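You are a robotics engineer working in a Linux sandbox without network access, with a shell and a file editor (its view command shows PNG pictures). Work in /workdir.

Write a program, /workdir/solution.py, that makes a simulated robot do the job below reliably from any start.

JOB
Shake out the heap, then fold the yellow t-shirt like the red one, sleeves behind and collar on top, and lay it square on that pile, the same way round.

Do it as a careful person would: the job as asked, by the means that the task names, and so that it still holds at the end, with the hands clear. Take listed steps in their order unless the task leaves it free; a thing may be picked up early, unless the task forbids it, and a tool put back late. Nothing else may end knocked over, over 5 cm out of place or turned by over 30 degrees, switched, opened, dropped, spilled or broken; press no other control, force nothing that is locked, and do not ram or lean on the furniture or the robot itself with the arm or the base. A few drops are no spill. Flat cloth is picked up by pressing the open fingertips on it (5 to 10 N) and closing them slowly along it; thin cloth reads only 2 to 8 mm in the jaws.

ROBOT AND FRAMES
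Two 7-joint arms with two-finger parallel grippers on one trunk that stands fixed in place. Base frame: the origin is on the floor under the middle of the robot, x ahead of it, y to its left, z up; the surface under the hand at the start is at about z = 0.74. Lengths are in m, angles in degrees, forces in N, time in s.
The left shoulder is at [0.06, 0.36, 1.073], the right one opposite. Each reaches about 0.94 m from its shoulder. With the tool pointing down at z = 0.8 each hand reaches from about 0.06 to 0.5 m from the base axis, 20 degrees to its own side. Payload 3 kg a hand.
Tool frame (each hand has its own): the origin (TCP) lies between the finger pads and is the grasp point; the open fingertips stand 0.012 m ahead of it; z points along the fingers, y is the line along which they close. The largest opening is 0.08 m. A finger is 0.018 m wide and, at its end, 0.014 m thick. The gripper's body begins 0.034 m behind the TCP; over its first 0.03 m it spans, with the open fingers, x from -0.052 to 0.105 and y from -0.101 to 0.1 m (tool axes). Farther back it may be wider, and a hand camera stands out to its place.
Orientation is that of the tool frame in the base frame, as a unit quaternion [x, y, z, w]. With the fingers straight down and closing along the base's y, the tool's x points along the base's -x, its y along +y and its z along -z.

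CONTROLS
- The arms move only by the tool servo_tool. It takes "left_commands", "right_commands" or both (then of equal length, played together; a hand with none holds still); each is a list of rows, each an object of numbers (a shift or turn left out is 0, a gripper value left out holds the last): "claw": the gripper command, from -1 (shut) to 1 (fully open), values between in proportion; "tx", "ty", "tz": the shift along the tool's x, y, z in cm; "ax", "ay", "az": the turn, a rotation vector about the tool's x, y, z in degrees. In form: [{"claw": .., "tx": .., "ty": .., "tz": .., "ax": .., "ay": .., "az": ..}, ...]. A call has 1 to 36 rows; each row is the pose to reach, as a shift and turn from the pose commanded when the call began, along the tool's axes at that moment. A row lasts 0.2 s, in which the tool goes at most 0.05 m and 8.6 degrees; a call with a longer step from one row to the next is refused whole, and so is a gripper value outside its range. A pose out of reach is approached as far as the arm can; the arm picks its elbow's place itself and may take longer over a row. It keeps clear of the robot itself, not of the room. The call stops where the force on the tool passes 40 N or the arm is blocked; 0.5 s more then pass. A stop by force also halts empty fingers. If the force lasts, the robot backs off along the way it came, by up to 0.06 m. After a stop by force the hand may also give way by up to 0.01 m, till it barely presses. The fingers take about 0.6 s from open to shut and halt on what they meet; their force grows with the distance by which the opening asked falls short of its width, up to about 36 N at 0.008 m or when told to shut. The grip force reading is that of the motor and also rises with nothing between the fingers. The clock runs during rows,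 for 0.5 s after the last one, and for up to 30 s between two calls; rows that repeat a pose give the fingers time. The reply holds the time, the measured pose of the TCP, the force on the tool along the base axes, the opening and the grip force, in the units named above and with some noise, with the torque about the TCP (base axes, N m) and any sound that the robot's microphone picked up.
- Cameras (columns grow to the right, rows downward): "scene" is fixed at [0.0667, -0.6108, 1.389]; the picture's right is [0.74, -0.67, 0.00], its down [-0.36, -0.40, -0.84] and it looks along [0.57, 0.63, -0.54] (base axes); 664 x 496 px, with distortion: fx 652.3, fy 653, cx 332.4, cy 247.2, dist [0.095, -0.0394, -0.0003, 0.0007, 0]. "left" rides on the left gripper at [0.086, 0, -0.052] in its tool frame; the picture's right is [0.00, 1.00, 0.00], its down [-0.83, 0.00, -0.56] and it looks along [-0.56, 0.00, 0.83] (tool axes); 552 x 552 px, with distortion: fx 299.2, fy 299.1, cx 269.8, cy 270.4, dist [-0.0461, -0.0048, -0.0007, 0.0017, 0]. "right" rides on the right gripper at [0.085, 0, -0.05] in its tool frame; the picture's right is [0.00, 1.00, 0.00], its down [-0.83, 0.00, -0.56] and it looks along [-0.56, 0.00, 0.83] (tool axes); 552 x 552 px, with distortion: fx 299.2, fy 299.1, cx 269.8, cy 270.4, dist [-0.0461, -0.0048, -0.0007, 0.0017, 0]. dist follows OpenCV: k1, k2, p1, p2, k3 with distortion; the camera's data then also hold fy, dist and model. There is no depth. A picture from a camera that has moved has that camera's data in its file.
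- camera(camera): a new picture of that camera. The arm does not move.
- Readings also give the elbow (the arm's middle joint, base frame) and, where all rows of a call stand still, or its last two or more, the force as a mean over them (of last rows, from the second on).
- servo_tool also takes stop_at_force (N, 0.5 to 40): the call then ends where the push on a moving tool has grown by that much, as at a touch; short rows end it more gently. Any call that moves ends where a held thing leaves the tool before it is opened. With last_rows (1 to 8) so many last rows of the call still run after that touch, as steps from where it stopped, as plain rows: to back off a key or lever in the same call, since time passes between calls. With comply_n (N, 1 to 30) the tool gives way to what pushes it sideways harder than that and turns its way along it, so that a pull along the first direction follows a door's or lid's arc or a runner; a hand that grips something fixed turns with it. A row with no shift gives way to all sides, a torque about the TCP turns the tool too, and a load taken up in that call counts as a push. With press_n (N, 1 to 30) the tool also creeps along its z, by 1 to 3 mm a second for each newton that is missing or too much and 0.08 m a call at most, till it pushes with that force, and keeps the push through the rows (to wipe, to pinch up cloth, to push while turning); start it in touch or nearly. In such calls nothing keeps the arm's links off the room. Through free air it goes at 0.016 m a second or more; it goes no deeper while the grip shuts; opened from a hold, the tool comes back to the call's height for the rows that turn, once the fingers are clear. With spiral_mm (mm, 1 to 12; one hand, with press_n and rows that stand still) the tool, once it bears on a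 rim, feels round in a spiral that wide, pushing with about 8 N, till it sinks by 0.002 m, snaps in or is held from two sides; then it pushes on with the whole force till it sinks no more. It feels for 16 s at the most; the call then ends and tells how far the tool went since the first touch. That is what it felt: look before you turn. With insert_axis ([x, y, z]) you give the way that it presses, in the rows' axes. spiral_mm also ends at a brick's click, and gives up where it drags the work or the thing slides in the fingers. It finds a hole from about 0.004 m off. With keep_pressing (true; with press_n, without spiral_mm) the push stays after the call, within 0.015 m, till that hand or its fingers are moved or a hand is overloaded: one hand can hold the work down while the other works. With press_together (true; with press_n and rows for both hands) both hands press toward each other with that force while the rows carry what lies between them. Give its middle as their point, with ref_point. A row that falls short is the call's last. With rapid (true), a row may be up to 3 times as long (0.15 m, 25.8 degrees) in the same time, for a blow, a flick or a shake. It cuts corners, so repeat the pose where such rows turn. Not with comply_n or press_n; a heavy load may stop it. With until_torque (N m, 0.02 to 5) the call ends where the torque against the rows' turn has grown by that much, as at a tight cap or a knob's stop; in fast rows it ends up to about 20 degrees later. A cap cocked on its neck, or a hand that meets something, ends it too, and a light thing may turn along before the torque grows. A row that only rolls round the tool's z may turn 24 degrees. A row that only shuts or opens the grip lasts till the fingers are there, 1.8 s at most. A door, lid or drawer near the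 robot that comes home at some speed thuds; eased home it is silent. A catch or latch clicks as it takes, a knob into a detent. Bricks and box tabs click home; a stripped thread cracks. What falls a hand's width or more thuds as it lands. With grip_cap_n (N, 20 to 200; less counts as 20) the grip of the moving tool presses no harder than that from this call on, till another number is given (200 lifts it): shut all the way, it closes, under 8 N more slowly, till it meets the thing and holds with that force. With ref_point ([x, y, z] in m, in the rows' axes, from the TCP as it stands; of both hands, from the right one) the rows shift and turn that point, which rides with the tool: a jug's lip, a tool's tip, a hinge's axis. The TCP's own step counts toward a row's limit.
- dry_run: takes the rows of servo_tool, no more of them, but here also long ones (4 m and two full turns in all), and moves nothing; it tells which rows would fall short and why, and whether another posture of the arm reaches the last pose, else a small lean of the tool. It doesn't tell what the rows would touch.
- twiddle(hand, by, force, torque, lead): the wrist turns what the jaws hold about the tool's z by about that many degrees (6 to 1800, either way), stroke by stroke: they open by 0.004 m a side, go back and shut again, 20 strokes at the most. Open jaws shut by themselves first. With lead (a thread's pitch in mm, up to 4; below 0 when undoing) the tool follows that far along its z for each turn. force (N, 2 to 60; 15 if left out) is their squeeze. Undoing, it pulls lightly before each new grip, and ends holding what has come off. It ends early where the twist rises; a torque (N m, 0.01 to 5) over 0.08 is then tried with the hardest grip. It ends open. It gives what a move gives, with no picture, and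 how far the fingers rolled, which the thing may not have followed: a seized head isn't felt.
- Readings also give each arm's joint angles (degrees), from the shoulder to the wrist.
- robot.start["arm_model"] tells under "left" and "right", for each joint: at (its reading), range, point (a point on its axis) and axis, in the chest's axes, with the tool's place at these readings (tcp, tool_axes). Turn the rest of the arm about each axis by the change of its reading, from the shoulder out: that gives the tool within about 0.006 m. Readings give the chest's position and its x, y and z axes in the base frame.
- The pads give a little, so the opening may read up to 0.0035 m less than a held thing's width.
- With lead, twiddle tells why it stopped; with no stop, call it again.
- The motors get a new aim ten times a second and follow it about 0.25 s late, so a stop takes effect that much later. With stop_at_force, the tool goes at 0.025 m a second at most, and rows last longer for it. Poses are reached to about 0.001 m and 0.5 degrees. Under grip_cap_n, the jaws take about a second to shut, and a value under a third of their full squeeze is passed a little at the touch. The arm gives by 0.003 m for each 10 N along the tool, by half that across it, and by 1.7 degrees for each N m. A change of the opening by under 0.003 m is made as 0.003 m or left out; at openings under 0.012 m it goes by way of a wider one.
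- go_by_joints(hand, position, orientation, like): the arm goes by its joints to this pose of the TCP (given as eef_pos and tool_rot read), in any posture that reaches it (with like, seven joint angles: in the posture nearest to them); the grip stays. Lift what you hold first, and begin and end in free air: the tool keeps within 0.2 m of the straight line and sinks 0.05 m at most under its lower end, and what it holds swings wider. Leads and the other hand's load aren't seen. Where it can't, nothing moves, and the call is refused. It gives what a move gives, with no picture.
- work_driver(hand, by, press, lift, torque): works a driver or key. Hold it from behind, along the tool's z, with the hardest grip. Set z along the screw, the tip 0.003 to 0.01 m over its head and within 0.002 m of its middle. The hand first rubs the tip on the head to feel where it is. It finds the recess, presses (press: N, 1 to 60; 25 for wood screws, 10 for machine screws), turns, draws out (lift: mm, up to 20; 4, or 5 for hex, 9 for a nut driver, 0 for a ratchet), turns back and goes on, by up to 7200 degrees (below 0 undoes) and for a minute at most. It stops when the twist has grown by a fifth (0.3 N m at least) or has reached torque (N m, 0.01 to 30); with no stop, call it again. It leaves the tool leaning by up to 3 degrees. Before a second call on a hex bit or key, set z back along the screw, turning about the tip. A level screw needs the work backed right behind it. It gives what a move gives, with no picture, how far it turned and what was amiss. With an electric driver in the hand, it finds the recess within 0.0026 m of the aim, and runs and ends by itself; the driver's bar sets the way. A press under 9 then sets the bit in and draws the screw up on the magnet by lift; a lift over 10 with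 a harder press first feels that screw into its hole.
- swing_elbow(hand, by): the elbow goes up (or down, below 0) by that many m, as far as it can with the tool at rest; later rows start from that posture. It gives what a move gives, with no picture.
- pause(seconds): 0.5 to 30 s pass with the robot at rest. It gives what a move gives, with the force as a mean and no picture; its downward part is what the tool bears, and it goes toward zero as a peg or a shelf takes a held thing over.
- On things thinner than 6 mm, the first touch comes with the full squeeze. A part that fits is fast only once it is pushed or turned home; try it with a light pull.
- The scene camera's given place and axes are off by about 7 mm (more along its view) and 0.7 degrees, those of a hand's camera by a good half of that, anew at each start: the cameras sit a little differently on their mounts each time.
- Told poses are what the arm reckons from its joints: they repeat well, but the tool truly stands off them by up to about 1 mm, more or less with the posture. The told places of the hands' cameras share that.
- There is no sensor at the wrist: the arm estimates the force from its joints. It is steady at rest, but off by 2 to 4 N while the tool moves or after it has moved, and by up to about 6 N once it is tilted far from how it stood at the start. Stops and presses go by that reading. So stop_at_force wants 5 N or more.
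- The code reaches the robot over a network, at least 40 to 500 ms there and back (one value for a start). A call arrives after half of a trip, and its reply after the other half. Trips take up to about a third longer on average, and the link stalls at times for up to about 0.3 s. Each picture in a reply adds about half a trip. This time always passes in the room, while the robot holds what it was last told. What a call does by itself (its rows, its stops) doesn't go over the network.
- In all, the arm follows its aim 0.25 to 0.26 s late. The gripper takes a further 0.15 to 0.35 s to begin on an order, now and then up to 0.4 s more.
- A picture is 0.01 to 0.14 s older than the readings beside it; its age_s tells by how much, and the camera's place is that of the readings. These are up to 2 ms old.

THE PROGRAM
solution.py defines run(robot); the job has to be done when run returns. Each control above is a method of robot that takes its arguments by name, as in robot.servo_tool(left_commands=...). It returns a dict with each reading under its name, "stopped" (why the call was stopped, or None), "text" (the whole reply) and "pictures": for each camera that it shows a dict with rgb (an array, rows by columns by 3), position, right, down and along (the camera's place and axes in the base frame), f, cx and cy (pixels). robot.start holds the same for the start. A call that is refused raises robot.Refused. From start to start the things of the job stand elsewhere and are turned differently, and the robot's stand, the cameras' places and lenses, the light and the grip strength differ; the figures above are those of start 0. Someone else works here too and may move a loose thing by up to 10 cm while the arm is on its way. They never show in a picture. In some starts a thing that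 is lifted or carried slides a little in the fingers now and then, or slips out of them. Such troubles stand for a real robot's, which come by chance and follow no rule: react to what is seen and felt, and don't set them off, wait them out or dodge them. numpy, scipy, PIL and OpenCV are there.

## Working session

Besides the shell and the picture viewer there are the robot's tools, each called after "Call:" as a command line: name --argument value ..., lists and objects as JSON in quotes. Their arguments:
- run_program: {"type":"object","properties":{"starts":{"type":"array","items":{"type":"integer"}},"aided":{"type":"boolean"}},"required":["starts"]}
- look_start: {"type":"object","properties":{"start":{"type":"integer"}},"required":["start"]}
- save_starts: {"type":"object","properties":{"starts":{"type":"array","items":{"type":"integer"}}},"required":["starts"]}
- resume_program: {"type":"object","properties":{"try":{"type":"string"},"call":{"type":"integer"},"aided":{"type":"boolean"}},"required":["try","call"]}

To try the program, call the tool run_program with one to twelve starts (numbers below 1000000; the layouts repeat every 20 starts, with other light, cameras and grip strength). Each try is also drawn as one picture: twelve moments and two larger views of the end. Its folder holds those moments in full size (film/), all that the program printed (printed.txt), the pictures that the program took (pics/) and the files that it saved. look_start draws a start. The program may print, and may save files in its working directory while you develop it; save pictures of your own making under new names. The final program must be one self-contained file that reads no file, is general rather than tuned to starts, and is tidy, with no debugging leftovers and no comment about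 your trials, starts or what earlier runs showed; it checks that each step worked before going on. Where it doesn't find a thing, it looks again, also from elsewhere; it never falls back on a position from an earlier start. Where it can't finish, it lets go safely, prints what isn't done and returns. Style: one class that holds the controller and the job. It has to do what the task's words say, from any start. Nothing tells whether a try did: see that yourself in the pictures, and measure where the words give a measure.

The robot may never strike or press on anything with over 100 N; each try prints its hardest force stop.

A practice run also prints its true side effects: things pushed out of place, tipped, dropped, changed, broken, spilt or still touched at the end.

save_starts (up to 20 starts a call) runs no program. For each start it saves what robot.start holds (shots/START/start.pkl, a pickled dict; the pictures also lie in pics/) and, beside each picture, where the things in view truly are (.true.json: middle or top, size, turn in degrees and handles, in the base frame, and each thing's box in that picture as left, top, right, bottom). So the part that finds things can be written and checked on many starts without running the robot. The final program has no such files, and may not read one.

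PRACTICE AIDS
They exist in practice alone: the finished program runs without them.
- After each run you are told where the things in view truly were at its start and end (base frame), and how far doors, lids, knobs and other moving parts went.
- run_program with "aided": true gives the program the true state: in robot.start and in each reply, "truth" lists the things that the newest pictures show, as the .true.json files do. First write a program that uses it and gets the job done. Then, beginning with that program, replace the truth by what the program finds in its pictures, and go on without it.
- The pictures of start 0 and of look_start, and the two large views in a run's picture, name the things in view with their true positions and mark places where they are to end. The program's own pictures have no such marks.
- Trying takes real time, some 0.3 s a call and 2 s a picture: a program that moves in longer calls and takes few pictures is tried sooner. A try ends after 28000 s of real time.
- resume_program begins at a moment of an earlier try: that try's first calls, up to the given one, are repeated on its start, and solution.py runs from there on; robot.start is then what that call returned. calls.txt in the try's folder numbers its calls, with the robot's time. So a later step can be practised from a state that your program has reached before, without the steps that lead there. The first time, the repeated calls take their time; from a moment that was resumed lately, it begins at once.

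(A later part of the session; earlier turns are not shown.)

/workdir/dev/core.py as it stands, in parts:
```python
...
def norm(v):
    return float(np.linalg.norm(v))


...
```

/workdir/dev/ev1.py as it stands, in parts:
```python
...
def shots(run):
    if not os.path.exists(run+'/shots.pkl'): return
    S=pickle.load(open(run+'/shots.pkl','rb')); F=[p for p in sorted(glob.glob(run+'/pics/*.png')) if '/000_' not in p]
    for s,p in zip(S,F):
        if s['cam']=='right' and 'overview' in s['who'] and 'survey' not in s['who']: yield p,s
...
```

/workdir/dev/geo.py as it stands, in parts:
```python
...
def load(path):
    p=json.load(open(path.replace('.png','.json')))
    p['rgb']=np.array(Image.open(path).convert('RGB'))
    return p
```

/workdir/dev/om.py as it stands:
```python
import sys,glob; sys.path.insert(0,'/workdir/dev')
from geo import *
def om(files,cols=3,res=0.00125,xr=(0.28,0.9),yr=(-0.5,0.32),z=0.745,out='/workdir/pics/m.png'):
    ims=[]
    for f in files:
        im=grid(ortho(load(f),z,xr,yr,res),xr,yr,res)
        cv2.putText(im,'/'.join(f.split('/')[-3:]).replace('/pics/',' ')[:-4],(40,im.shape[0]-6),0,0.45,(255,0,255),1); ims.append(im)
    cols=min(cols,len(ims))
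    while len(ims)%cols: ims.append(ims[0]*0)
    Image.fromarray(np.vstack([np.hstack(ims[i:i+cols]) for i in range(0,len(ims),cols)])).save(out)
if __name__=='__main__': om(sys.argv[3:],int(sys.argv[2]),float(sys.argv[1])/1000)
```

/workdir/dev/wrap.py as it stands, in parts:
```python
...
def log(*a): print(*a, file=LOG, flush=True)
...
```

View /workdir/pics/m.png

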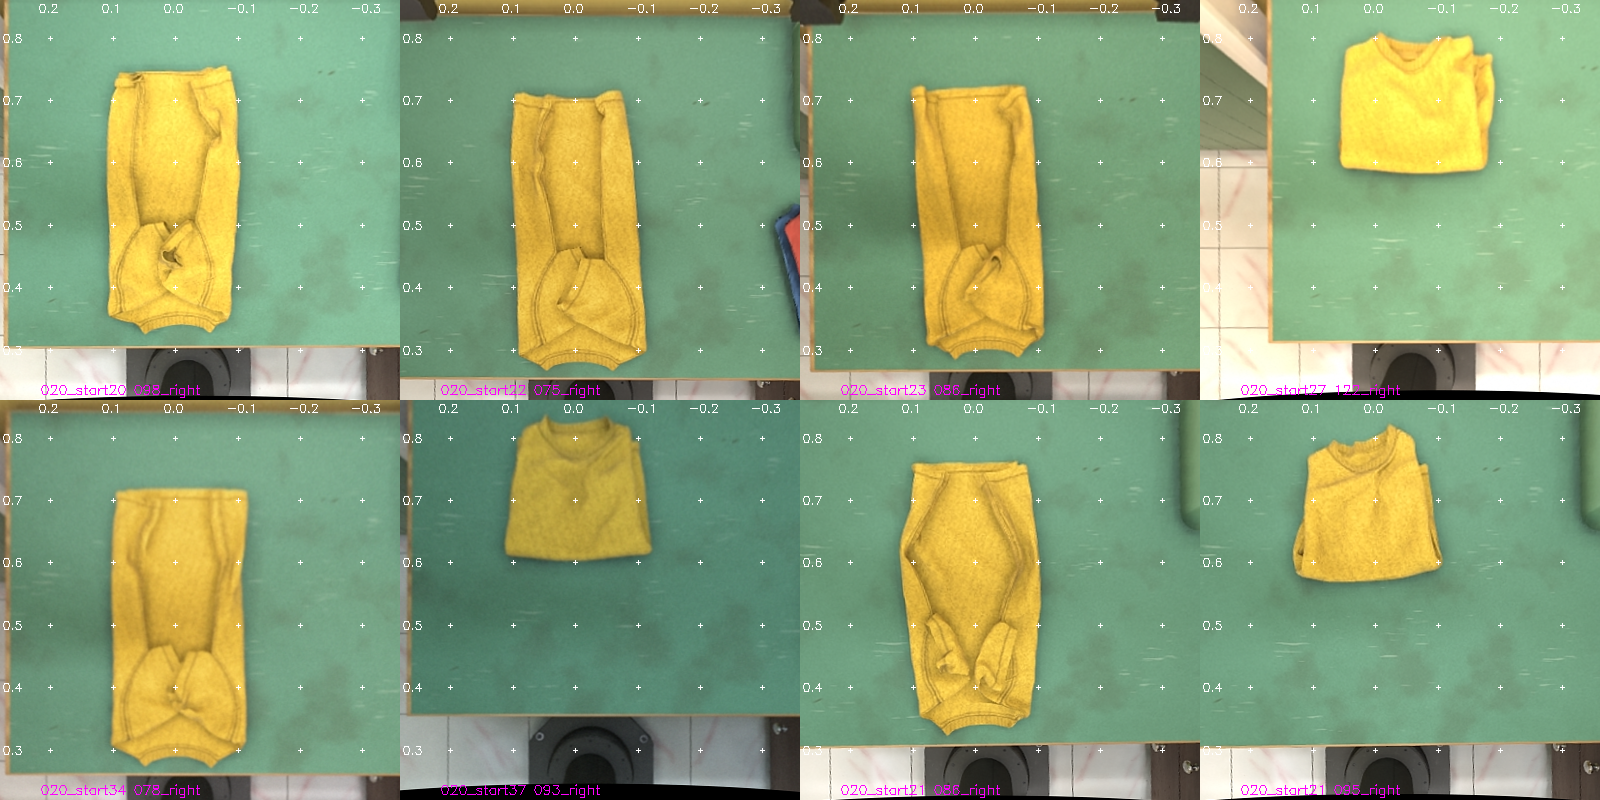

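```bash
cd /workdir; python3 - <<'E'
import sys,pickle,glob; sys.path.insert(0,'dev')
from om import om
out=[]
for s in (20,21,22,23,27,34,37):
    run=f'/workdir/runs/020_start{s}'
    S=pickle.load(open(run+'/shots.pkl','rb')); F=[p for p in sorted(glob.glob(run+'/pics/*.png')) if '/000_' not in p]
    L=[p for x,p in zip(S,F) if 'see_shirt' in x['who'] and 'fold_sides' in x['who']]
    out+=L[:2]
om(out,5,0.002,(0.22,0.86),(-0.34,0.3))
E
for s in 20 21 37; do echo == $s; grep -A60 '= lay_flat' runs/020_start$s/log.txt | grep -v 'CAM\|look/\|agreement' | cut -c1-170 | head -34; done
```

```text
== 20
  = lay_flat  {neck=[0.314,0.006] axis=[0.999,-0.033] length=0.424}
31 pinch/flap/fold_sides t=62.2 r=569 L[0.709,0.135,0.77] F[2.0,1.9,-0.4] g35.0 R[0.401,-0.441,1.1] F[-0.7,0.8,0.5] g79.4 
33 pinch/flap/fold_sides t=66.2 r=599 L[0.71,0.121,0.754] F[0.6,5.7,8.8] g2.9 
34 flap/fold_sides t=68.3 r=617 L[0.706,0.063,0.764] F[-0.2,1.7,0.2] g2.9 
35 let_go/flap/fold_sides t=70.5 r=634 L[0.704,0.024,0.883] F[2.7,1.1,-1.8] g30.0 
36 pinch/flap/fold_sides t=73.1 r=642 L[0.401,0.441,1.1] F[0.9,1.8,-2.3] g79.9 R[0.699,-0.153,0.769] F[0.2,1.2,-0.3] g35.3 
38 pinch/flap/fold_sides t=77.0 r=668 R[0.701,-0.138,0.755] F[-0.6,-4.4,8.8] g2.9 
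39 flap/fold_sides t=79.1 r=687 R[0.702,-0.075,0.765] F[-1.0,-0.8,1.7] g2.9 
40 let_go/flap/fold_sides t=81.3 r=705 R[0.704,-0.036,0.884] F[0.7,0.4,0.7] g30.0 
45 pinch/flap/fold_sides t=87.5 r=719 L[0.448,0.212,0.77] F[1.5,2.6,1.5] g35.3 R[0.401,-0.441,1.1] F[0.0,1.7,0.2] g79.9 
47 pinch/flap/fold_sides t=91.4 r=753 L[0.448,0.198,0.756] F[1.5,5.0,6.3] g2.9 
48 flap/fold_sides t=94.7 r=783 L[0.422,0.006,0.765] F[1.6,2.2,0.2] g2.9 
49 let_go/flap/fold_sides t=97.0 r=803 L[0.417,-0.034,0.884] F[0.8,2.8,-0.8] g30.0 
50 pinch/flap/fold_sides t=99.3 r=810 L[0.399,0.44,1.101] F[0.8,0.6,-3.0] g79.9 R[0.436,-0.206,0.77] F[-0.1,0.2,2.0] g34.8 
52 pinch/flap/fold_sides t=103.3 r=845 R[0.435,-0.191,0.756] F[0.3,-0.7,5.8] g4.3 
53 flap/fold_sides t=106.6 r=877 R[0.422,-0.004,0.767] F[-0.3,-0.3,1.7] g4.3 
54 let_go/flap/fold_sides t=109.0 r=898 R[0.419,0.036,0.887] F[-1.3,0.6,0.5] g30.2 
  = fold_sides  None
  = oblong  {centre=[0.537,0.006] heading=-0.935 length=0.432 widths=[0.196,0.194,0.194,0.192,0.192,0.194,0.198,0.2,0.202,0.204,0.202,0.2,0.202,0.198,0.188]}
59 pinch/flap/fold_across t=115.7 r=916 L[0.354,0.081,0.772] F[-0.2,1.0,-1.3] g41.0 R[0.349,-0.066,0.774] F[-0.7,1.0,1.9] g41.0 
61 pinch/flap/fold_across t=118.4 r=983 L[0.356,0.081,0.757] F[1.3,1.6,1.1] g25.2 R[0.348,-0.065,0.762] F[1.1,0.6,1.2] g29.8 STOP stopped in row 9 (right hand): the arm w
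62 let_go/pinch/flap t=120.7 r=1033 L[0.356,0.081,0.876] F[1.4,0.1,-2.2] g34.1 R[0.348,-0.065,0.882] F[-0.2,1.1,-0.9] g34.1 
  = oblong  {centre=[0.536,0.006] heading=-0.932 length=0.434 widths=[0.194,0.196,0.196,0.194,0.196,0.198,0.198,0.202,0.204,0.204,0.202,0.2,0.202,0.2,0.19]}
65 pinch/flap/fold_across t=126.7 r=1058 L[0.349,0.082,0.773] F[1.0,0.9,-0.5] g41.0 R[0.347,-0.063,0.774] F[-0.8,0.9,1.2] g40.8 
67 pinch/flap/fold_across t=130.6 r=1154 L[0.367,0.078,0.757] F[-1.0,4.2,7.5] g1.9 R[0.365,-0.06,0.758] F[-2.8,-2.8,6.6] g0.0 
68 let_go/pinch/flap t=132.9 r=1204 L[0.369,0.078,0.875] F[0.2,0.5,-3.2] g33.8 R[0.365,-0.06,0.875] F[-1.0,0.5,0.8] g34.1 
  = oblong  {centre=[0.544,0.007] heading=-1.174 length=0.418 widths=[0.192,0.188,0.192,0.194,0.196,0.2,0.204,0.204,0.208,0.21,0.208,0.204,0.202,0.2,0.19]}
71 pinch/flap/fold_across t=138.9 r=1225 L[0.366,0.082,0.774] F[-0.1,0.8,-1.6] g41.0 R[0.364,-0.062,0.774] F[-0.4,1.6,0.7] g41.0 
73 pinch/flap/fold_across t=141.4 r=1290 L[0.369,0.082,0.758] F[1.2,2.0,2.3] g33.1 R[0.363,-0.064,0.758] F[0.2,0.6,2.4] g31.0 STOP stopped in row 8 (left hand): the arm w
74 let_go/pinch/flap t=143.6 r=1340 L[0.368,0.082,0.877] F[2.9,0.0,-0.6] g33.1 R[0.363,-0.065,0.878] F[-1.4,1.0,-1.1] g34.1 
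  = oblong  {centre=[0.543,0.006] heading=-1.088 length=0.420 widths=[0.194,0.19,0.194,0.194,0.198,0.2,0.204,0.204,0.208,0.21,0.206,0.202,0.202,0.2,0.188]}
== 21
  = lay_flat  {neck=[0.318,-0.001] axis=[1.0,0.006] length=0.431}
31 pinch/flap/fold_sides t=75.1 r=644 L[0.714,0.149,0.768] F[0.1,2.0,-1.0] g34.8 R[0.401,-0.44,1.1] F[0.4,0.2,1.4] g79.6 
33 pinch/flap/fold_sides t=79.8 r=681 L[0.716,0.135,0.755] F[0.1,5.4,7.3] g2.9 
34 flap/fold_sides t=82.3 r=705 L[0.716,0.071,0.764] F[0.3,0.4,1.5] g2.9 
35 let_go/flap/fold_sides t=84.8 r=725 L[0.715,0.031,0.883] F[-0.3,1.1,-0.2] g29.9 
36 pinch/flap/fold_sides t=87.8 r=730 L[0.401,0.441,1.098] F[-1.0,0.9,-1.2] g79.6 R[0.718,-0.144,0.77] F[-0.2,0.3,0.5] g35.4 
38 pinch/flap/fold_sides t=92.6 r=761 R[0.719,-0.13,0.754] F[0.3,-2.9,5.9] g3.7 
39 flap/fold_sides t=95.0 r=783 R[0.716,-0.069,0.764] F[-0.3,0.5,0.8] g3.7 
40 let_go/flap/fold_sides t=97.6 r=806 R[0.717,-0.03,0.883] F[0.7,-0.5,-0.9] g29.7 
45 pinch/flap/fold_sides t=105.8 r=826 L[0.416,0.196,0.771] F[0.6,1.3,0.8] g34.8 R[0.4,-0.44,1.102] F[-0.1,0.2,-0.2] g80.1 
47 pinch/flap/fold_sides t=110.7 r=869 L[0.418,0.181,0.758] F[1.8,5.3,8.0] g2.6 
48 flap/fold_sides t=114.3 r=905 L[0.423,0.02,0.766] F[-2.4,2.8,2.5] g2.6 
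49 let_go/flap/fold_sides t=116.9 r=932 L[0.424,-0.02,0.885] F[-2.1,2.6,-0.7] g29.7 
50 pinch/flap/fold_sides t=119.6 r=947 L[0.399,0.439,1.102] F[0.1,2.6,-0.9] g80.1 R[0.429,-0.183,0.77] F[-0.3,0.7,-0.3] g35.2 
52 pinch/flap/fold_sides t=124.4 r=1081 R[0.43,-0.168,0.756] F[-0.7,-3.4,8.0] g4.4 
53 flap/fold_sides t=127.6 r=1174 R[0.423,-0.036,0.765] F[0.3,-0.4,1.1] g4.4 
54 let_go/flap/fold_sides t=130.2 r=1242 R[0.422,0.004,0.885] F[-0.3,-0.7,-0.4] g30.4 
  = fold_sides  None
  = oblong  {centre=[0.542,0.007] heading=1.357 length=0.435 widths=[0.176,0.184,0.19,0.196,0.2,0.202,0.21,0.212,0.216,0.216,0.216,0.212,0.202,0.192,0.186]}
59 pinch/flap/fold_across t=139.2 r=1282 L[0.356,0.074,0.774] F[-0.2,2.5,1.3] g40.9 R[0.358,-0.07,0.773] F[0.0,1.4,0.4] g40.9 
61 pinch/flap/fold_across t=143.5 r=1415 L[0.372,0.073,0.762] F[-0.5,2.3,-0.2] g0.0 R[0.373,-0.069,0.757] F[0.2,-0.4,2.1] g4.8 STOP stopped in row 14 (right hand): the ar
62 let_go/pinch/flap t=146.2 r=1474 L[0.371,0.073,0.882] F[0.8,1.0,-0.2] g34.1 R[0.373,-0.07,0.876] F[0.4,-0.3,-0.9] g34.3 
  = oblong  {centre=[0.546,0.007] heading=1.544 length=0.429 widths=[0.176,0.182,0.188,0.196,0.2,0.204,0.21,0.216,0.216,0.218,0.216,0.212,0.2,0.192,0.186]}
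65 pinch/flap/fold_across t=153.3 r=1493 L[0.359,0.074,0.773] F[-2.0,0.8,-0.7] g40.9 R[0.364,-0.071,0.773] F[-0.1,0.2,-1.2] g40.9 
67 pinch/flap/fold_across t=158.6 r=1611 L[0.377,0.071,0.758] F[-2.9,1.4,7.4] g2.9 R[0.383,-0.067,0.757] F[-2.0,-1.3,8.1] g4.2 
68 flap/fold_across t=162.6 r=1706 L[0.745,0.087,0.771] F[-0.5,-0.3,2.4] g2.9 R[0.749,-0.062,0.771] F[-1.3,0.6,2.9] g4.2 
69 let_go/flap/fold_across t=165.3 r=1762 L[0.785,0.088,0.891] F[-1.2,2.1,-1.7] g29.7 R[0.785,-0.061,0.89] F[-0.4,0.8,-0.7] g30.1 
  = oblong  {centre=[0.693,0.015] heading=1.081 length=0.244 widths=[0.232,0.228,0.226,0.222,0.214,0.208,0.204,0.202,0.2,0.196,0.194,0.19,0.188,0.172,0.166]}
  ! fold_across the fold is not as wide as the pile
72  t=172.4 r=1777 L[0.4,0.44,1.1] F[-0.6,2.2,-0.2] g80.1 R[0.4,-0.44,1.1] F[-0.3,-0.1,0.9] g79.9 
== 37
  = lay_flat  {neck=[0.363,0.002] axis=[1.0,0.003] length=0.435}
31 pinch/flap/fold_sides t=72.6 r=633 L[0.765,0.148,0.77] F[0.4,-0.6,0.6] g34.8 R[0.398,-0.44,1.1] F[-0.3,0.3,-0.7] g79.9 
33 pinch/flap/fold_sides t=77.1 r=659 L[0.766,0.134,0.755] F[1.4,4.5,7.3] g3.3 
34 flap/fold_sides t=79.4 r=680 L[0.765,0.071,0.765] F[0.5,-0.3,2.5] g3.3 
35 let_go/flap/fold_sides t=82.0 r=702 L[0.765,0.03,0.884] F[2.4,-0.7,-0.8] g30.3 
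36 pinch/flap/fold_sides t=85.1 r=707 L[0.401,0.44,1.102] F[1.1,-1.7,0.1] g79.9 R[0.766,-0.142,0.769] F[-1.7,0.7,1.5] g35.5 
38 pinch/flap/fold_sides t=89.7 r=731 R[0.767,-0.127,0.754] F[-1.7,-2.7,7.9] g0.0 
39 let_go/pinch/flap t=92.2 r=750 R[0.766,-0.127,0.87] F[-0.8,0.5,-1.2] g34.0 
42 pinch/flap/fold_sides t=97.4 r=757 L[0.4,0.44,1.1] F[-0.5,-1.6,-0.2] g79.9 R[0.764,-0.136,0.769] F[0.4,-0.8,0.9] g35.5 
44 pinch/flap/fold_sides t=102.0 r=786 R[0.767,-0.122,0.754] F[0.4,-1.4,7.6] g5.9 
45 flap/fold_sides t=104.2 r=804 R[0.764,-0.072,0.763] F[-1.1,0.3,-0.2] g3.3 
46 let_go/flap/fold_sides t=106.8 r=824 R[0.765,-0.031,0.883] F[-1.1,-0.8,1.3] g30.3 
51 pinch/flap/fold_sides t=115.1 r=839 L[0.463,0.184,0.771] F[0.6,0.3,2.0] g35.2 R[0.401,-0.44,1.099] F[-0.6,2.2,0.6] g79.5 
53 pinch/flap/fold_sides t=119.5 r=881 L[0.464,0.169,0.757] F[0.4,1.5,7.1] g3.7 
54 flap/fold_sides t=122.8 r=993 L[0.467,0.033,0.766] F[1.3,0.6,3.1] g3.7 
55 let_go/flap/fold_sides t=125.3 r=1047 L[0.468,-0.008,0.885] F[0.5,-1.3,0.5] g30.0 
56 pinch/flap/fold_sides t=127.8 r=1056 L[0.398,0.44,1.1] F[0.3,-2.5,-0.6] g79.5 R[0.462,-0.168,0.772] F[-0.2,-0.5,-1.4] g34.8 
58 pinch/flap/fold_sides t=132.2 r=1144 R[0.464,-0.152,0.756] F[-0.5,-3.3,9.0] g5.9 
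59 flap/fold_sides t=134.5 r=1218 R[0.466,-0.041,0.764] F[0.0,1.4,0.4] g3.7 
60 let_go/flap/fold_sides t=136.9 r=1277 R[0.468,-0.002,0.884] F[-0.7,0.7,-0.3] g29.6 
  = fold_sides  None
  = oblong  {centre=[0.584,-0.001] heading=-0.746 length=0.434 widths=[0.174,0.182,0.186,0.194,0.202,0.21,0.214,0.216,0.216,0.218,0.216,0.212,0.208,0.2,0.192]}
65 pinch/flap/fold_across t=145.2 r=1308 L[0.398,0.073,0.774] F[-0.1,-0.6,0.3] g40.7 R[0.396,-0.07,0.774] F[0.2,0.1,-0.9] g40.7 
67 pinch/flap/fold_across t=149.8 r=1455 L[0.42,0.07,0.758] F[-0.6,-1.8,3.5] g3.7 R[0.413,-0.069,0.758] F[0.4,0.9,3.9] g4.1 STOP stopped in row 15 (right hand): the arm w
68 flap/fold_across t=153.7 r=1585 L[0.788,0.071,0.774] F[0.4,-1.4,2.0] g3.7 R[0.786,-0.078,0.773] F[-0.4,0.6,1.1] g3.7 
69 let_go/flap/fold_across t=156.2 r=1644 L[0.829,0.07,0.893] F[0.5,-0.4,0.0] g29.6 R[0.826,-0.079,0.892] F[0.0,1.5,-1.3] g30.0 
  = oblong  {centre=[0.717,-0.003] heading=-0.262 length=0.222 widths=[0.224,0.222,0.218,0.216,0.214,0.212,0.212,0.21,0.206,0.206,0.2,0.196,0.194,0.19,0.19]}
  = oblong  {centre=[0.713,-0.003] heading=-0.207 length=0.218 widths=[0.222,0.218,0.214,0.212,0.21,0.21,0.208,0.206,0.204,0.2,0.196,0.192,0.188,0.186,0.186]}
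  = neckline  0.063
  = check_packet  {centre=[0.713,-0.003] heading=-0.207 length=0.218 widths=[0.222,0.218,0.214,0.212,0.21,0.21,0.208,0.206,0.204,0.2,0.196,0.192,0.188,0.186,0.186] collar
  = fold_across  {centre=[0.713,-0.003] heading=-0.207 length=0.218 widths=[0.222,0.218,0.214,0.212,0.21,0.21,0.208,0.206,0.204,0.2,0.196,0.192,0.188,0.186,0.186] collar=
  = oblong  {centre=[0.509,-0.474] heading=0.700 length=0.207 widths=[0.162,0.162,0.164,0.164,0.168,0.168,0.168,0.168,0.168,0.168,0.168,0.168,0.17,0.17,0.17]}
```

View /workdir/pics/m.png

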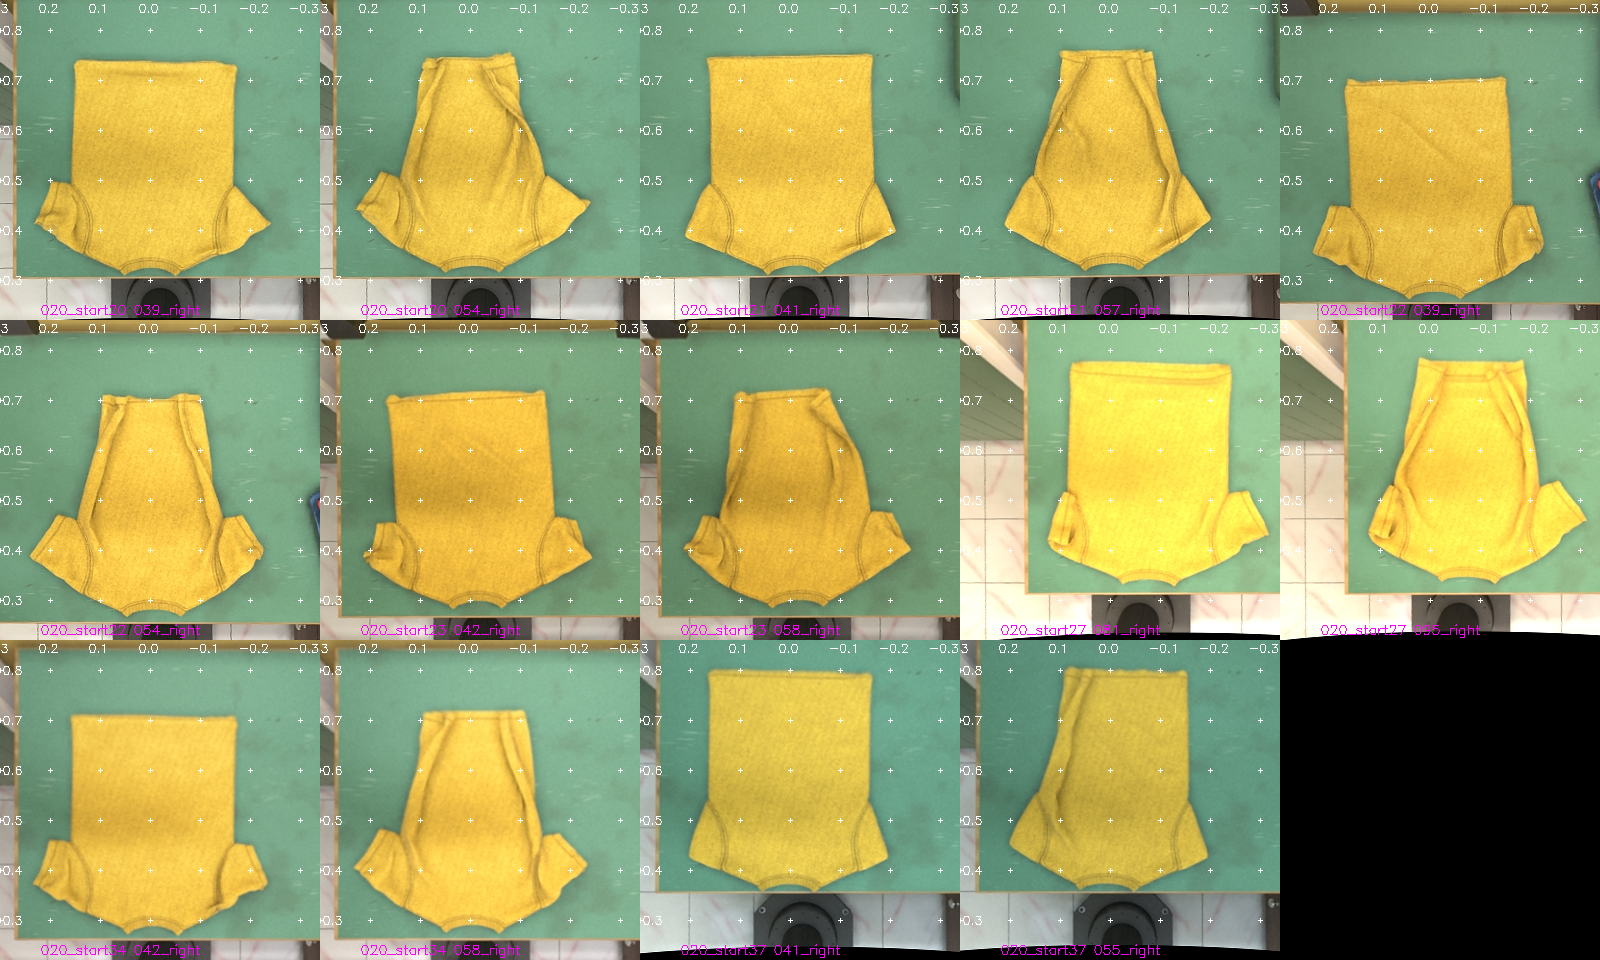

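```bash
cd /workdir; grep -h -o 'STOP.*' runs/020_*/log.txt | cut -c1-140 | sort | uniq -c | sort -rn | head -30; grep 'STOP' runs/020_*/log.txt | grep -v 'touch\|stop_at\|grown' | grep 'arm' | cut -c10-175 | head -40; cat runs/021*/log.txt | cut -c1-220 | head -60; python3 - <<'E'
import pickle,glob
f=sorted(glob.glob('/workdir/shots/*/start.pkl'))[0]
s=pickle.load(open(f,'rb')); print(f); print(s['arm_model'])
E
```

```text
      6 STOP stopped in row 4 (left hand): the force on the tool changed by as much as was asked; the commanded pose now lies on the row's line
      5 STOP stopped in row 4 (right hand): the force on the tool changed by as much as was asked; the commanded pose now lies on the row's lin
      5 STOP stopped in row 3 (right hand): the force on the tool changed by as much as was asked; the commanded pose now lies on the row's lin
      3 STOP stopped in row 8 (right hand): the force on the tool changed by as much as was asked; the commanded pose now lies on the row's lin
      3 STOP stopped in row 5 (right hand): the force on the tool changed by as much as was asked; the commanded pose now lies on the row's lin
      2 STOP stopped in row 9 (right hand): the force on the tool passed its limit at 40 N (the readings are from after the stop); the commande
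      2 STOP stopped in row 9 (right hand): the arm was blocked (forearm on the other arm); the commanded pose is now the measured one
      2 STOP stopped in row 7 (right hand): the force on the tool changed by as much as was asked; the commanded pose now lies on the row's lin
      2 STOP stopped in row 2 (right hand): the force on the tool changed by as much as was asked; the commanded pose now lies on the row's lin
      2 STOP stopped in row 17 (right hand): the force on the tool changed by as much as was asked; the commanded pose now lies on the row's li
      2 STOP stopped in row 16 (left hand): the force on the tool passed its limit at 40 N (the readings are from after the stop); the commande
      2 STOP stopped in row 14 (right hand): the force on the tool changed by as much as was asked; the commanded pose now lies on the row's li
      2 STOP stopped in row 14 (left hand): the force on the tool changed by as much as was asked; the commanded pose now lies on the row's lin
      1 STOP stopped in row 9 (right hand): the force on the tool changed by as much as was asked; the commanded pose now lies on the row's lin
      1 STOP stopped in row 9 (left hand): the arm was blocked (arm near the other arm); the commanded pose is now the measured one left hand out of
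      1 STOP stopped in row 9 (left hand): the arm was blocked (arm near the other arm); the commanded pose is now the measured one
      1 STOP stopped in row 8 (left hand): the arm was blocked (forearm on the other arm); the commanded pose is now the measured one
      1 STOP stopped in row 8 (left hand): the arm was blocked (arm near the other arm); the commanded pose is now the measured one
      1 STOP stopped in row 6 (right hand): the force on the tool changed by as much as was asked; the commanded pose now lies on the row's lin
      1 STOP stopped in row 6 (left hand): the held thing left the tool; the commanded pose is now the measured one stopped in row 6 (left hand): th
      1 STOP stopped in row 6 (left hand): the force on the tool passed its limit at 51 N (the readings are from after the stop); the commanded
      1 STOP stopped in row 6 (left hand): the force on the tool passed its limit at 40 N (the readings are from after the stop); the commanded
      1 STOP stopped in row 6 (left hand): the force on the tool changed by as much as was asked; the commanded pose now lies on the row's line
      1 STOP stopped in row 5 (left hand): the force on the tool passed its limit at 40 N (the readings are from after the stop); the commanded
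      1 STOP stopped in row 5 (left hand): the force on the tool passed its limit at 196 N (the readings are from after the stop); the commande
      1 STOP stopped in row 3 (left hand): the force on the tool changed by as much as was asked; the commanded pose now lies on the row's line
      1 STOP stopped in row 2 (right hand): the arm was blocked; the commanded pose is now the measured one
      1 STOP stopped in row 2 (left hand): the force on the tool changed by as much as was asked; the commanded pose now lies on the row's line
      1 STOP stopped in row 17 (left hand): the force on the tool changed by as much as was asked; the commanded pose now lies on the row's lin
      1 STOP stopped in row 15 (right hand): the force on the tool changed by as much as was asked; the commanded pose now lies on the row's li
start20/log.txt:61 pinch/flap/fold_across t=118.4 r=983 L[0.356,0.081,0.757] F[1.3,1.6,1.1] g25.2 R[0.348,-0.065,0.762] F[1.1,0.6,1.2] g29.8 STOP stopped in row 9 (ri
start20/log.txt:73 pinch/flap/fold_across t=141.4 r=1290 L[0.369,0.082,0.758] F[1.2,2.0,2.3] g33.1 R[0.363,-0.064,0.758] F[0.2,0.6,2.4] g31.0 STOP stopped in row 8 (l
start21/log.txt:61 pinch/flap/fold_across t=143.5 r=1415 L[0.372,0.073,0.762] F[-0.5,2.3,-0.2] g0.0 R[0.373,-0.069,0.757] F[0.2,-0.4,2.1] g4.8 STOP stopped in row 14 
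start22/log.txt:59 pinch/flap/fold_across t=116.5 r=925 L[0.299,0.07,0.828] F[3.4,0.8,-2.6] g40.8 R[0.308,-0.089,0.827] F[0.7,0.1,0.0] g40.8 STOP stopped in row 9 (le
start23/log.txt:63 pinch/flap/fold_across t=137.1 r=1239 L[0.32,0.056,0.758] F[0.3,3.0,1.9] g23.2 R[0.327,-0.088,0.759] F[0.7,0.1,1.2] g27.8 STOP stopped in row 9 (ri
start23/log.txt:67 pinch/flap/fold_across t=145.8 r=1316 L[0.319,0.072,0.841] F[0.7,2.5,-2.2] g40.6 R[0.332,-0.098,0.841] F[1.8,-0.3,-1.3] g40.9 STOP stopped in row 8
start28/log.txt:23 pinch/spread/lay_flat t=48.7 r=380 L[0.457,-0.045,0.864] F[1.8,4.2,-2.7] g40.0 R[0.596,-0.241,0.865] F[0.4,-0.3,-0.9] g40.0 STOP stopped in row 9 (
start34/log.txt:64 flap/fold_across t=131.8 r=1158 L[0.332,0.066,0.767] F[-0.2,-0.5,-0.2] g2.0 R[0.334,-0.074,0.767] F[0.3,0.0,0.3] g3.2 STOP stopped in row 2 (right 
start37/log.txt:67 pinch/flap/fold_across t=149.8 r=1455 L[0.42,0.07,0.758] F[-0.6,-1.8,3.5] g3.7 R[0.413,-0.069,0.758] F[0.4,0.9,3.9] g4.1 STOP stopped in row 15 (ri
start37/log.txt:89 stack t=196.2 r=1843 L[0.631,0.067,0.763] F[-1.4,0.3,4.2] g8.5 R[0.63,-0.068,0.76] F[-1.5,0.5,1.7] g3.3 STOP stopped in row 1 (left hand): the arm 
## start True l [46.3,-2.3,2.8,122.1,0.1,60.2,49.0] e[0.11,0.31,1.39] r [-20.6,-25.0,-0.1,139.6,0.0,65.5,-20.8] e[0.0,-0.34,1.39]
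1 look t=2.9 r=6 L[0.4,0.44,1.1] F[-0.4,0.4,0.7] g79.9 j-25 R[0.521,-0.1,1.23] F[0.2,-1.0,1.4] g79.9 j5 
2 CAM 1 right look 0.2 top 0.851 [[0.603, -0.244, 0.741], [0.531, -0.254, 0.741], [0.475, -0.151, 0.741], [0.579, -0.326, 0.741]] [0.44, -0.227, 0.745]
## look True l [27.7,-46.0,-34.5,148.2,-25.1,73.7,-35.2] e[-0.08,0.48,1.34] r [-1.3,4.3,29.3,88.6,5.1,100.9,28.8] e[0.16,-0.32,1.38]
3  t=5.4 r=11 L[0.658,0.018,0.88] F[-0.5,0.2,0.6] g79.9 j17 R[0.401,-0.44,1.1] F[1.3,0.6,0.9] g79.9 j-2 
## L hem True l [46.9,39.1,-20.5,93.3,16.7,50.8,20.1] e[0.26,0.19,1.27] r [-10.6,-37.1,-2.3,149.2,-1.5,67.9,-57.3] e[-0.06,-0.34,1.38]
4  t=7.9 r=17 L[0.401,0.441,1.099] F[0.7,0.5,0.0] g79.9 j-25 R[0.662,-0.02,0.881] F[1.1,-2.9,-2.0] g79.9 j-15 
## R hem True l [27.6,-45.6,-34.6,148.0,-24.9,73.4,-36.0] e[-0.08,0.48,1.34] r [14.1,38.9,18.2,92.9,-14.7,50.6,38.2] e[0.31,-0.27,1.27]
5 look t=9.8 r=21 L[0.401,0.44,1.1] F[0.2,-0.4,0.6] g79.9 j-25 R[0.521,-0.041,1.229] F[2.5,-2.2,-0.7] g79.9 j4 
6 CAM 2 right look 0.2 top 0.851 [[0.603, -0.244, 0.741], [0.531, -0.254, 0.741], [0.475, -0.151, 0.741], [0.579, -0.326, 0.741]] [0.44, -0.227, 0.745]
## look True l [27.6,-45.4,-34.2,147.8,-24.9,74.0,-35.8] e[-0.08,0.48,1.34] r [10.1,10.5,24.5,81.1,4.2,101.7,35.3] e[0.18,-0.3,1.37]
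7  t=12.5 r=27 L[0.661,0.021,0.881] F[-0.6,0.2,0.1] g79.9 j17 R[0.4,-0.44,1.099] F[0.4,-1.3,0.3] g79.9 j-5 
## L hem True l [47.2,39.2,-21.2,93.2,17.1,50.6,20.0] e[0.26,0.19,1.27] r [-4.7,-37.4,-7.5,149.3,-4.7,68.0,-54.1] e[-0.07,-0.36,1.37]
8  t=15.0 r=32 L[0.403,0.441,1.1] F[-0.1,0.4,-0.4] g79.9 j-25 R[0.66,-0.02,0.881] F[1.6,-2.6,-1.1] g79.9 j-11 
## R hem True l [28.5,-45.5,-35.1,147.5,-25.4,74.0,-35.6] e[-0.07,0.49,1.34] r [18.4,38.0,13.2,93.3,-10.7,50.0,35.8] e[0.3,-0.26,1.27]
9 look t=16.9 r=35 L[0.4,0.44,1.1] F[-1.6,1.5,-0.8] g79.9 j-25 R[0.521,-0.042,1.23] F[0.0,-1.3,-0.3] g79.9 j5 
10 CAM 3 right look 0.2 top 0.851 [[0.603, -0.244, 0.741], [0.531, -0.254, 0.741], [0.475, -0.151, 0.741], [0.579, -0.326, 0.741]] [0.44, -0.227, 0.745]
## look True l [28.2,-45.9,-34.7,147.9,-25.3,74.1,-35.0] e[-0.08,0.49,1.34] r [15.1,9.8,18.6,81.4,5.3,101.6,34.3] e[0.18,-0.3,1.37]
11  t=19.9 r=41 L[0.331,0.13,0.95] F[0.0,0.9,0.7] g40.1 j-13 R[0.33,-0.13,0.95] F[-1.0,0.1,1.0] g40.1 j25 
## wide True l [66.1,-29.2,-33.5,166.7,-12.8,32.1,-44.2] e[0.06,0.46,1.38] r [28.9,-25.6,11.4,166.1,24.6,34.4,-70.5] e[-0.0,-0.38,1.39]
12  t=23.6 r=48 L[0.328,0.072,0.83] F[-1.5,1.1,-0.4] g40.1 j41 R[0.33,-0.073,0.83] F[-1.9,0.1,-1.9] g40.1 j38 
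## near True l [43.6,5.9,8.2,158.8,41.3,9.1,-79.2] e[0.13,0.27,1.38] r [36.2,6.0,14.8,159.1,37.7,8.5,-76.4] e[0.14,-0.28,1.38]
13  t=26.2 r=52 L[0.68,0.074,0.829] F[-0.1,1.0,0.6] g40.1 j14 R[0.68,-0.074,0.829] F[-0.2,-0.2,-0.9] g40.1 j18 
## far True l [20.9,39.9,2.8,98.8,13.8,37.8,-77.7] e[0.31,0.26,1.26] r [24.1,39.9,-0.9,98.6,17.6,38.5,-79.8] e[0.3,-0.25,1.26]
14  t=28.6 r=55 L[0.68,0.05,0.83] F[0.7,0.0,0.1] g40.1 j-24 R[0.68,-0.05,0.831] F[-0.1,-0.3,-2.0] g40.1 j17 
## far close True l [-5.8,48.3,35.3,95.9,-23.7,40.3,-53.3] e[0.34,0.34,1.23] r [25.9,40.9,-0.7,96.7,16.8,38.5,-77.6] e[0.3,-0.24,1.26]
15  t=29.7 r=56 L[0.68,0.08,0.829] F[-0.9,0.5,-0.4] g40.1 j-23 R[0.68,-0.08,0.829] F[-1.4,-1.8,0.0] g40.1 j17 
## far True l [-9.2,46.7,35.6,99.0,-23.2,39.2,-55.7] e[0.34,0.36,1.24] r [23.5,39.5,-0.6,99.2,17.0,38.3,-80.2] e[0.3,-0.25,1.26]
16  t=32.6 r=62 L[0.251,0.081,0.83] F[-0.4,0.6,0.2] g40.1 j-16 R[0.25,-0.079,0.83] F[-0.5,0.5,-1.1] g40.1 j38 
## near True l [-41.2,8.7,87.5,169.4,-16.0,6.2,-28.4] e[0.15,0.33,1.39] r [38.2,-0.2,23.4,167.4,37.7,9.0,-65.3] e[0.1,-0.29,1.39]
17  t=34.3 r=67 L[0.25,0.05,0.83] F[-0.2,0.1,0.4] g40.1 j-12 R[0.249,-0.049,0.83] F[-0.5,-0.3,-1.5] g40.1 j49 
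## near close True l [-14.8,8.0,65.8,167.3,-12.1,1.0,-27.5] e[0.15,0.31,1.38] r [39.9,3.5,26.6,164.0,48.6,3.8,-71.8] e[0.11,-0.27,1.38]
18  t=36.7 r=72 L[0.33,0.129,0.951] F[0.6,-0.3,0.4] g40.1 j-42 R[0.331,-0.131,0.95] F[-0.8,-0.4,-1.2] g40.1 j25 
## wide True l [-91.8,41.9,119.7,164.2,-42.4,40.9,-23.4] e[0.13,0.54,1.34] r [27.1,-25.5,13.2,165.8,25.1,34.8,-71.0] e[-0.01,-0.37,1.39]
19 look t=39.5 r=78 L[0.4,0.44,1.1] F[-1.2,1.1,-0.2] g79.9 j-40 R[0.52,-0.041,1.23] F[0.2,-2.6,0.3] g79.9 j5 
20 CAM 4 right look 0.2 top 0.851 [[0.603, -0.244, 0.741], [0.531, -0.254, 0.741], [0.475, -0.151, 0.741], [0.579, -0.326, 0.741]] [0.44, -0.227, 0.745]
## look True l [-131.9,59.4,132.4,146.1,-39.8,84.5,-21.4] e[-0.06,0.58,1.28] r [11.3,10.2,23.0,81.3,4.8,101.6,35.1] e[0.18,-0.3,1.37]
21  t=41.8 r=86 L[0.33,0.129,0.951] F[0.0,0.9,1.5] g40.1 j-42 R[0.33,-0.131,0.949] F[0.8,-1.6,-0.8] g40.1 j27 
## wide True l [-92.0,41.8,120.1,164.1,-42.1,41.2,-23.3] e[0.13,0.54,1.34] r [25.4,-25.6,15.2,165.9,26.7,34.8,-72.4] e[-0.01,-0.37,1.39]
22  t=43.7 r=90 L[0.33,0.129,0.951] F[0.2,-0.1,-0.5] g40.1 j2 R[0.33,-0.131,0.949] F[0.9,-0.6,1.0] g40.1 j27  left hand out of reach, approached as far as the arm can: row 1
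time: 43.7
left_eef_pos: [0.3301, 0.129, 0.9511]
left_tool_rot: [0.702, 0.706, -0.068, 0.068]
left_contact_force: [0.2, -0.1, -0.5]
left_ft_torque: [-
23  t=44.8 r=91 L[0.33,0.13,0.951] F[0.1,0.4,-1.0] g40.1 j2 R[0.33,-0.131,0.949] F[1.0,-0.5,0.9] g40.1 j27  right hand out of reach, approached as far as the arm can: row 1
time: 44.8
left_eef_pos: [0.3303, 0.1295, 0.9509]
left_tool_rot: [0.702, 0.706, -0.067, 0.069]
left_contact_force: [0.1, 0.4, -1.0]
left_ft_torque: [-
## swung True l [-126.8,26.4,162.7,166.8,2.0,31.8,-54.2] e[0.04,0.43,1.39] r [25.4,-25.6,15.2,165.8,26.7,34.9,-72.2] e[-0.01,-0.37,1.39]
24  t=48.0 r=98 L[0.33,0.072,0.83] F[-0.1,0.2,0.2] g40.1 j-54 R[0.33,-0.072,0.831] F[-0.2,-0.8,-1.4] g40.1 j39 
## near True l [-33.2,22.0,63.8,157.1,-53.5,12.3,-9.9] e[0.23,0.38,1.35] r [31.2,6.2,19.7,159.1,39.0,8.1,-77.5] e[0.14,-0.28,1.38]
25  t=50.7 r=101 L[0.68,0.072,0.83] F[0.5,0.2,-1.2] g40.1 j-44 R[0.68,-0.072,0.831] F[-1.4,-1.9,0.5] g40.1 j15 
## far True l [-20.6,56.9,51.6,96.5,-44.3,46.3,-43.9] e[0.36,0.4,1.2] r [22.7,39.7,1.0,98.8,15.2,37.9,-78.4] e[0.3,-0.26,1.26]
26  t=52.2 r=105 L[0.68,0.049,0.83] F[-0.9,0.5,0.3] g40.1 j-44 R[0.68,-0.05,0.83] F[-1.6,-1.4,-0.7] g40.1 j15 
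## far close True l [-17.6,57.8,51.2,94.0,-44.1,47.0,-42.8] e[0.36,0.39,1.2] r [24.1,41.3,1.2,96.1,14.6,39.2,-76.2] e[0.31,-0.25,1.26]
27  t=53.3 r=107 L[0.68,0.081,0.83] F[-0.9,1.4,1.5] g40.1 j-44 R[0.68,-0.08,0.83] F[0.6,1.3,-0.3] g40.1 j15 
## far True l [-21.5,56.1,51.4,97.5,-43.7,45.8,-44.7] e[0.35,0.41,1.21] r [21.4,39.3,1.6,99.7,15.3,37.6,-79.4] e[0.3,-0.26,1.27]
/workdir/shots/0/start.pkl
{'left': {'at': [32.21, -1.2, 4.14, 126.57, 0.01, 54.59, 36.24], 'range': [[-164.0, 164.0], [-99.0, 99.0], [-164.0, 164.0], [6.0, 174.0], [-164.0, 164.0], [-33.0, 179.0], [-209.0, 119.0]], 'point': [[0.06, 0.36, 0.0], [0.06, 0.36, 0.0], [0.0544, 0.3635, 0.3159], [0.1208, 0.3146, 0.3176], [0.4116, 0.1009, 0.1626], [0.4116, 0.1009, 0.1626], [0.4826, 0.0489, 0.0556]], 'axis': [[0.0, 0.0, -1.0], [0.533, 0.8461, 0.0], [0.0177, -0.0111, -0.9998], [0.5927, 0.8054, 0.0015], [-0.6572, 0.4825, 0.579], [0.5926, 0.8055, 0.0013], [-0.0012, -0.0008, 1.0]], 'slides': [False, False, False, False, False, False, False], 'tcp': [0.4828, 0.049, -0.0444], 'tool_axes': [[-1.0, 0.0018, -0.0012], [0.0018, 1.0, 0.0008], [0.0012, 0.0008, -1.0]]}, 'right': {'at': [-5.97, -20.4, -0.25, 142.04, -0.14, 58.32, -6.17], 'range': [[-164.0, 164.0], [-99.0, 99.0], [-164.0, 164.0], [6.0, 174.0], [-164.0, 164.0], [-33.0, 179.0], [-209.0, 119.0]], 'point': [[0.06, -0.36, 0.0], [0.06, -0.36, 0.0], [-0.0495, -0.3485, 0.2962], [0.0273, -0.357, 0.3249], [0.3954, -0.3968, 0.1937], [0.3954, -0.3968, 0.1937], [0.4829, -0.4063, 0.0868]], 'axis': [[0.0, 0.0, 1.0], [0.104, 0.9946, 0.0], [-0.3466, 0.0363, 0.9373], [0.1082, 0.9941, 0.0015], [0.8464, -0.0913, -0.5246], [0.1069, 0.9943, -0.0006], [0.0006, -0.0007, -1.0]], 'slides': [False, False, False, False, False, False, False], 'tcp': [0.483, -0.4063, -0.0132], 'tool_axes': [[-1.0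, -0.0006, -0.0006], [-0.0006, 1.0, -0.0007], [0.0006, -0.0007, -1.0]]}}
```

```bash
cd /workdir; cat > dev/arm.py <<'E'
"""Capsule model of the two arms (standard 7-joint DH) to compare clearances offline."""
import numpy as np
from scipy.spatial.transform import Rotation as R
from scipy.optimize import least_squares
A=[0,0,0,.0825,-.0825,0,.088]; D=[0,0,.316,0,.384,0,0]; AL=np.radians([0,-90,90,90,-90,90,90])
S={'left':1,'right':-1}
def q_of(h,r):
    s=-1 if h=='left' else 1
    return np.radians([s*r[0],r[1],s*r[2],-r[3],s*r[4],180-r[5],s*r[6]])
def reading(h,q):
    q=np.degrees(q); s=-1 if h=='left' else 1
    return np.round([s*q[0],q[1],s*q[2],-q[3],s*q[4],180-q[5],s*q[6]])
def fk(h,q):
    T=np.eye(4); T[:3,3]=[.06,.36*S[h],1.073]; out=[]
    for a,d,al,t in zip(A,D,AL,q):
        ca,sa,ct,st=np.cos(al),np.sin(al),np.cos(t),np.sin(t)
        T=T@np.array([[ct,-st,0,a],[st*ca,ct*ca,-sa,-d*sa],[st*sa,ct*sa,ca,d*ca],[0,0,0,1]]); out.append(T)
    E=np.diag([-1.,-1,1,1]); E[2,3]=.207
    return out+[T@E]
CAPS=[(2,(0,0,-.22),(0,0,-.07),.06),(3,(0,0,-.06),(0,0,.06),.06),(4,(0,0,-.31),(0,0,-.21),.06),(4,(0,.08,-.2),(0,.08,-.06),.03),(4,(0,.07,0),(0,.085,0),.048),
      (5,(0,0,-.05),(0,0,.01),.05),(6,(0,0,-.045),(0,0,.07),.048),(7,(0,-.075,-.065),(0,.075,-.065),.033),(7,(.03,0,-.08),(.085,0,-.055),.02)]
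NAME='upper elbow fore1 fore2 bulge l6 l7 hand cam'.split()
def pts(h,q):
    F=fk(h,q); t=np.linspace(0,1,7)[:,None]
    return np.array([(F[i][:3,:3]@(np.array(a)*(1-t)+np.array(b)*t).T).T+F[i][:3,3] for i,a,b,r in CAPS])
RAD=np.array([c[3] for c in CAPS])
def clear(ql,qr):
    a,b=pts('left',ql),pts('right',qr)
    d=np.linalg.norm(a[:,None,:,None]-b[None,:,None,:],axis=-1).min((2,3))-RAD[:,None]-RAD[None]
    i,j=np.unravel_index(d.argmin(),d.shape); return d.min(),NAME[i]+'-'+NAME[j]
def att(yaw,lean): return (R.from_rotvec([lean[1],-lean[0],0],degrees=True)*R.from_euler('z',yaw,degrees=True)*R.from_quat([0,1,0,0])).as_matrix()
def ik(h,p,yaw,lean,swivel=0):
    M=att(yaw,lean); sh=np.array([.06,.36*S[h],1.073]); az=np.arctan2(p[1]-sh[1],p[0]-sh[0])
    def res(q):
        F=fk(h,q); w=F[4][:3,3]-sh; e=F[3][:3,3]-sh; n=np.cross(w,[0,0,1]); n/=np.linalg.norm(n); u=np.cross(n,w); u/=np.linalg.norm(u)
        sw=np.arctan2(-S[h]*(e@n),e@u)
        return np.r_[F[7][:3,3]-p,.3*R.from_matrix(F[7][:3,:3]@M.T).as_rotvec(),.1*(sw-np.radians(swivel))]
    r=least_squares(res,[az,.3,0,-2.2,0,2.4,az-np.radians(yaw)])
    return r.x if r.cost<1e-7 else None
if __name__=='__main__':
    import re
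    for l in open('/workdir/runs/021_start0/log.txt') if 0 else open(__import__('glob').glob('/workdir/runs/021_*/log.txt')[0]):
        if l.startswith('##'):
            v=[eval(x) for x in re.findall(r'\[[^\]]*\]',l)]; ql,qr=q_of('left',v[0]),q_of('right',v[2])
            F=fk('left',ql)
            print(l[:14],F[7][:3,3].round(3),F[7][:3,0].round(2),fk('right',qr)[7][:3,3].round(3),'%.3f %s'%clear(ql,qr))
E
python3 dev/arm.py
```

```text
## start True  [ 0.408 -0.042  1.066] [-1.  0. -0.] [ 0.446 -0.506  1.102] 0.250 hand-bulge
## look True l [0.4  0.44 1.1 ] [-0.71  0.7  -0.  ] [ 0.52  -0.1    1.229] 0.405 l7-hand
## L hem True  [0.658 0.02  0.88 ] [-1. -0.  0.] [ 0.401 -0.44   1.1  ] 0.353 fore1-bulge
## R hem True  [0.401 0.441 1.1  ] [-0.7   0.71 -0.  ] [ 0.661 -0.021  0.88 ] 0.366 hand-bulge
## look True l [0.4  0.44 1.1 ] [-0.7   0.71  0.01] [ 0.521 -0.041  1.229] 0.346 l7-hand
## L hem True  [0.661 0.022 0.881] [-1.   -0.01 -0.  ] [ 0.401 -0.44   1.099] 0.359 fore1-bulge
## R hem True  [0.402 0.441 1.101] [-0.7   0.71  0.  ] [ 0.66 -0.02  0.88] 0.360 hand-bulge
## look True l [0.4  0.44 1.1 ] [-0.71  0.71  0.  ] [ 0.52  -0.042  1.23 ] 0.347 l7-hand
## wide True l [0.331 0.13  0.951] [-0.    0.98 -0.19] [ 0.329 -0.13   0.95 ] 0.212 l7-bulge
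## near True l [0.328 0.072 0.83 ] [ 0.01  0.98 -0.19] [ 0.33  -0.072  0.83 ] 0.071 l6-bulge
## far True l  [0.68  0.073 0.829] [ 0.    0.98 -0.19] [ 0.681 -0.074  0.829] 0.072 l6-bulge
## far close T [0.68 0.05 0.83] [-0.    0.98 -0.19] [ 0.679 -0.049  0.831] 0.056 l7-l7
## far True l  [0.681 0.08  0.83 ] [-0.    0.98 -0.19] [ 0.68  -0.079  0.83 ] 0.103 l7-bulge
## near True l [0.251 0.081 0.83 ] [ 0.    0.99 -0.14] [ 0.25  -0.079  0.83 ] 0.101 l7-l7
## near close  [0.25 0.05 0.83] [-0.    0.98 -0.19] [ 0.249 -0.049  0.83 ] 0.056 l7-l7
## wide True l [0.33  0.129 0.95 ] [-0.    0.98 -0.19] [ 0.331 -0.131  0.95 ] 0.209 l7-bulge
## look True l [0.4  0.44 1.1 ] [-0.71  0.71  0.  ] [ 0.52  -0.041  1.23 ] 0.347 l7-hand
## wide True l [0.33  0.13  0.951] [-0.    0.98 -0.19] [ 0.33  -0.131  0.949] 0.207 l7-bulge
## swung True  [0.33  0.13  0.951] [-0.    0.98 -0.19] [ 0.331 -0.131  0.949] 0.207 l7-bulge
## near True l [0.33  0.072 0.83 ] [ 0.    0.98 -0.19] [ 0.33  -0.072  0.83 ] 0.095 l7-bulge
## far True l  [0.68  0.072 0.829] [ 0.    0.98 -0.19] [ 0.68  -0.071  0.831] 0.093 l7-bulge
## far close T [0.681 0.049 0.83 ] [ 0.    0.98 -0.19] [ 0.68  -0.05   0.829] 0.055 l7-l7
## far True l  [0.68 0.08 0.83] [ 0.    0.98 -0.19] [ 0.68  -0.081  0.83 ] 0.106 l7-bulge
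## near True l [0.25  0.079 0.832] [-0.01  0.99 -0.14] [ 0.25  -0.077  0.83 ] 0.097 l7-l7
## near close  [0.248 0.049 0.829] [ 0.    0.98 -0.18] [ 0.25 -0.05  0.83] 0.054 l7-l7
## wide True l [0.331 0.131 0.95 ] [ 0.    0.98 -0.19] [ 0.33 -0.13  0.95] 0.209 l7-bulge
## look True l [0.4   0.439 1.1  ] [-0.71  0.71 -0.  ] [ 0.521 -0.041  1.23 ] 0.347 l7-hand
```

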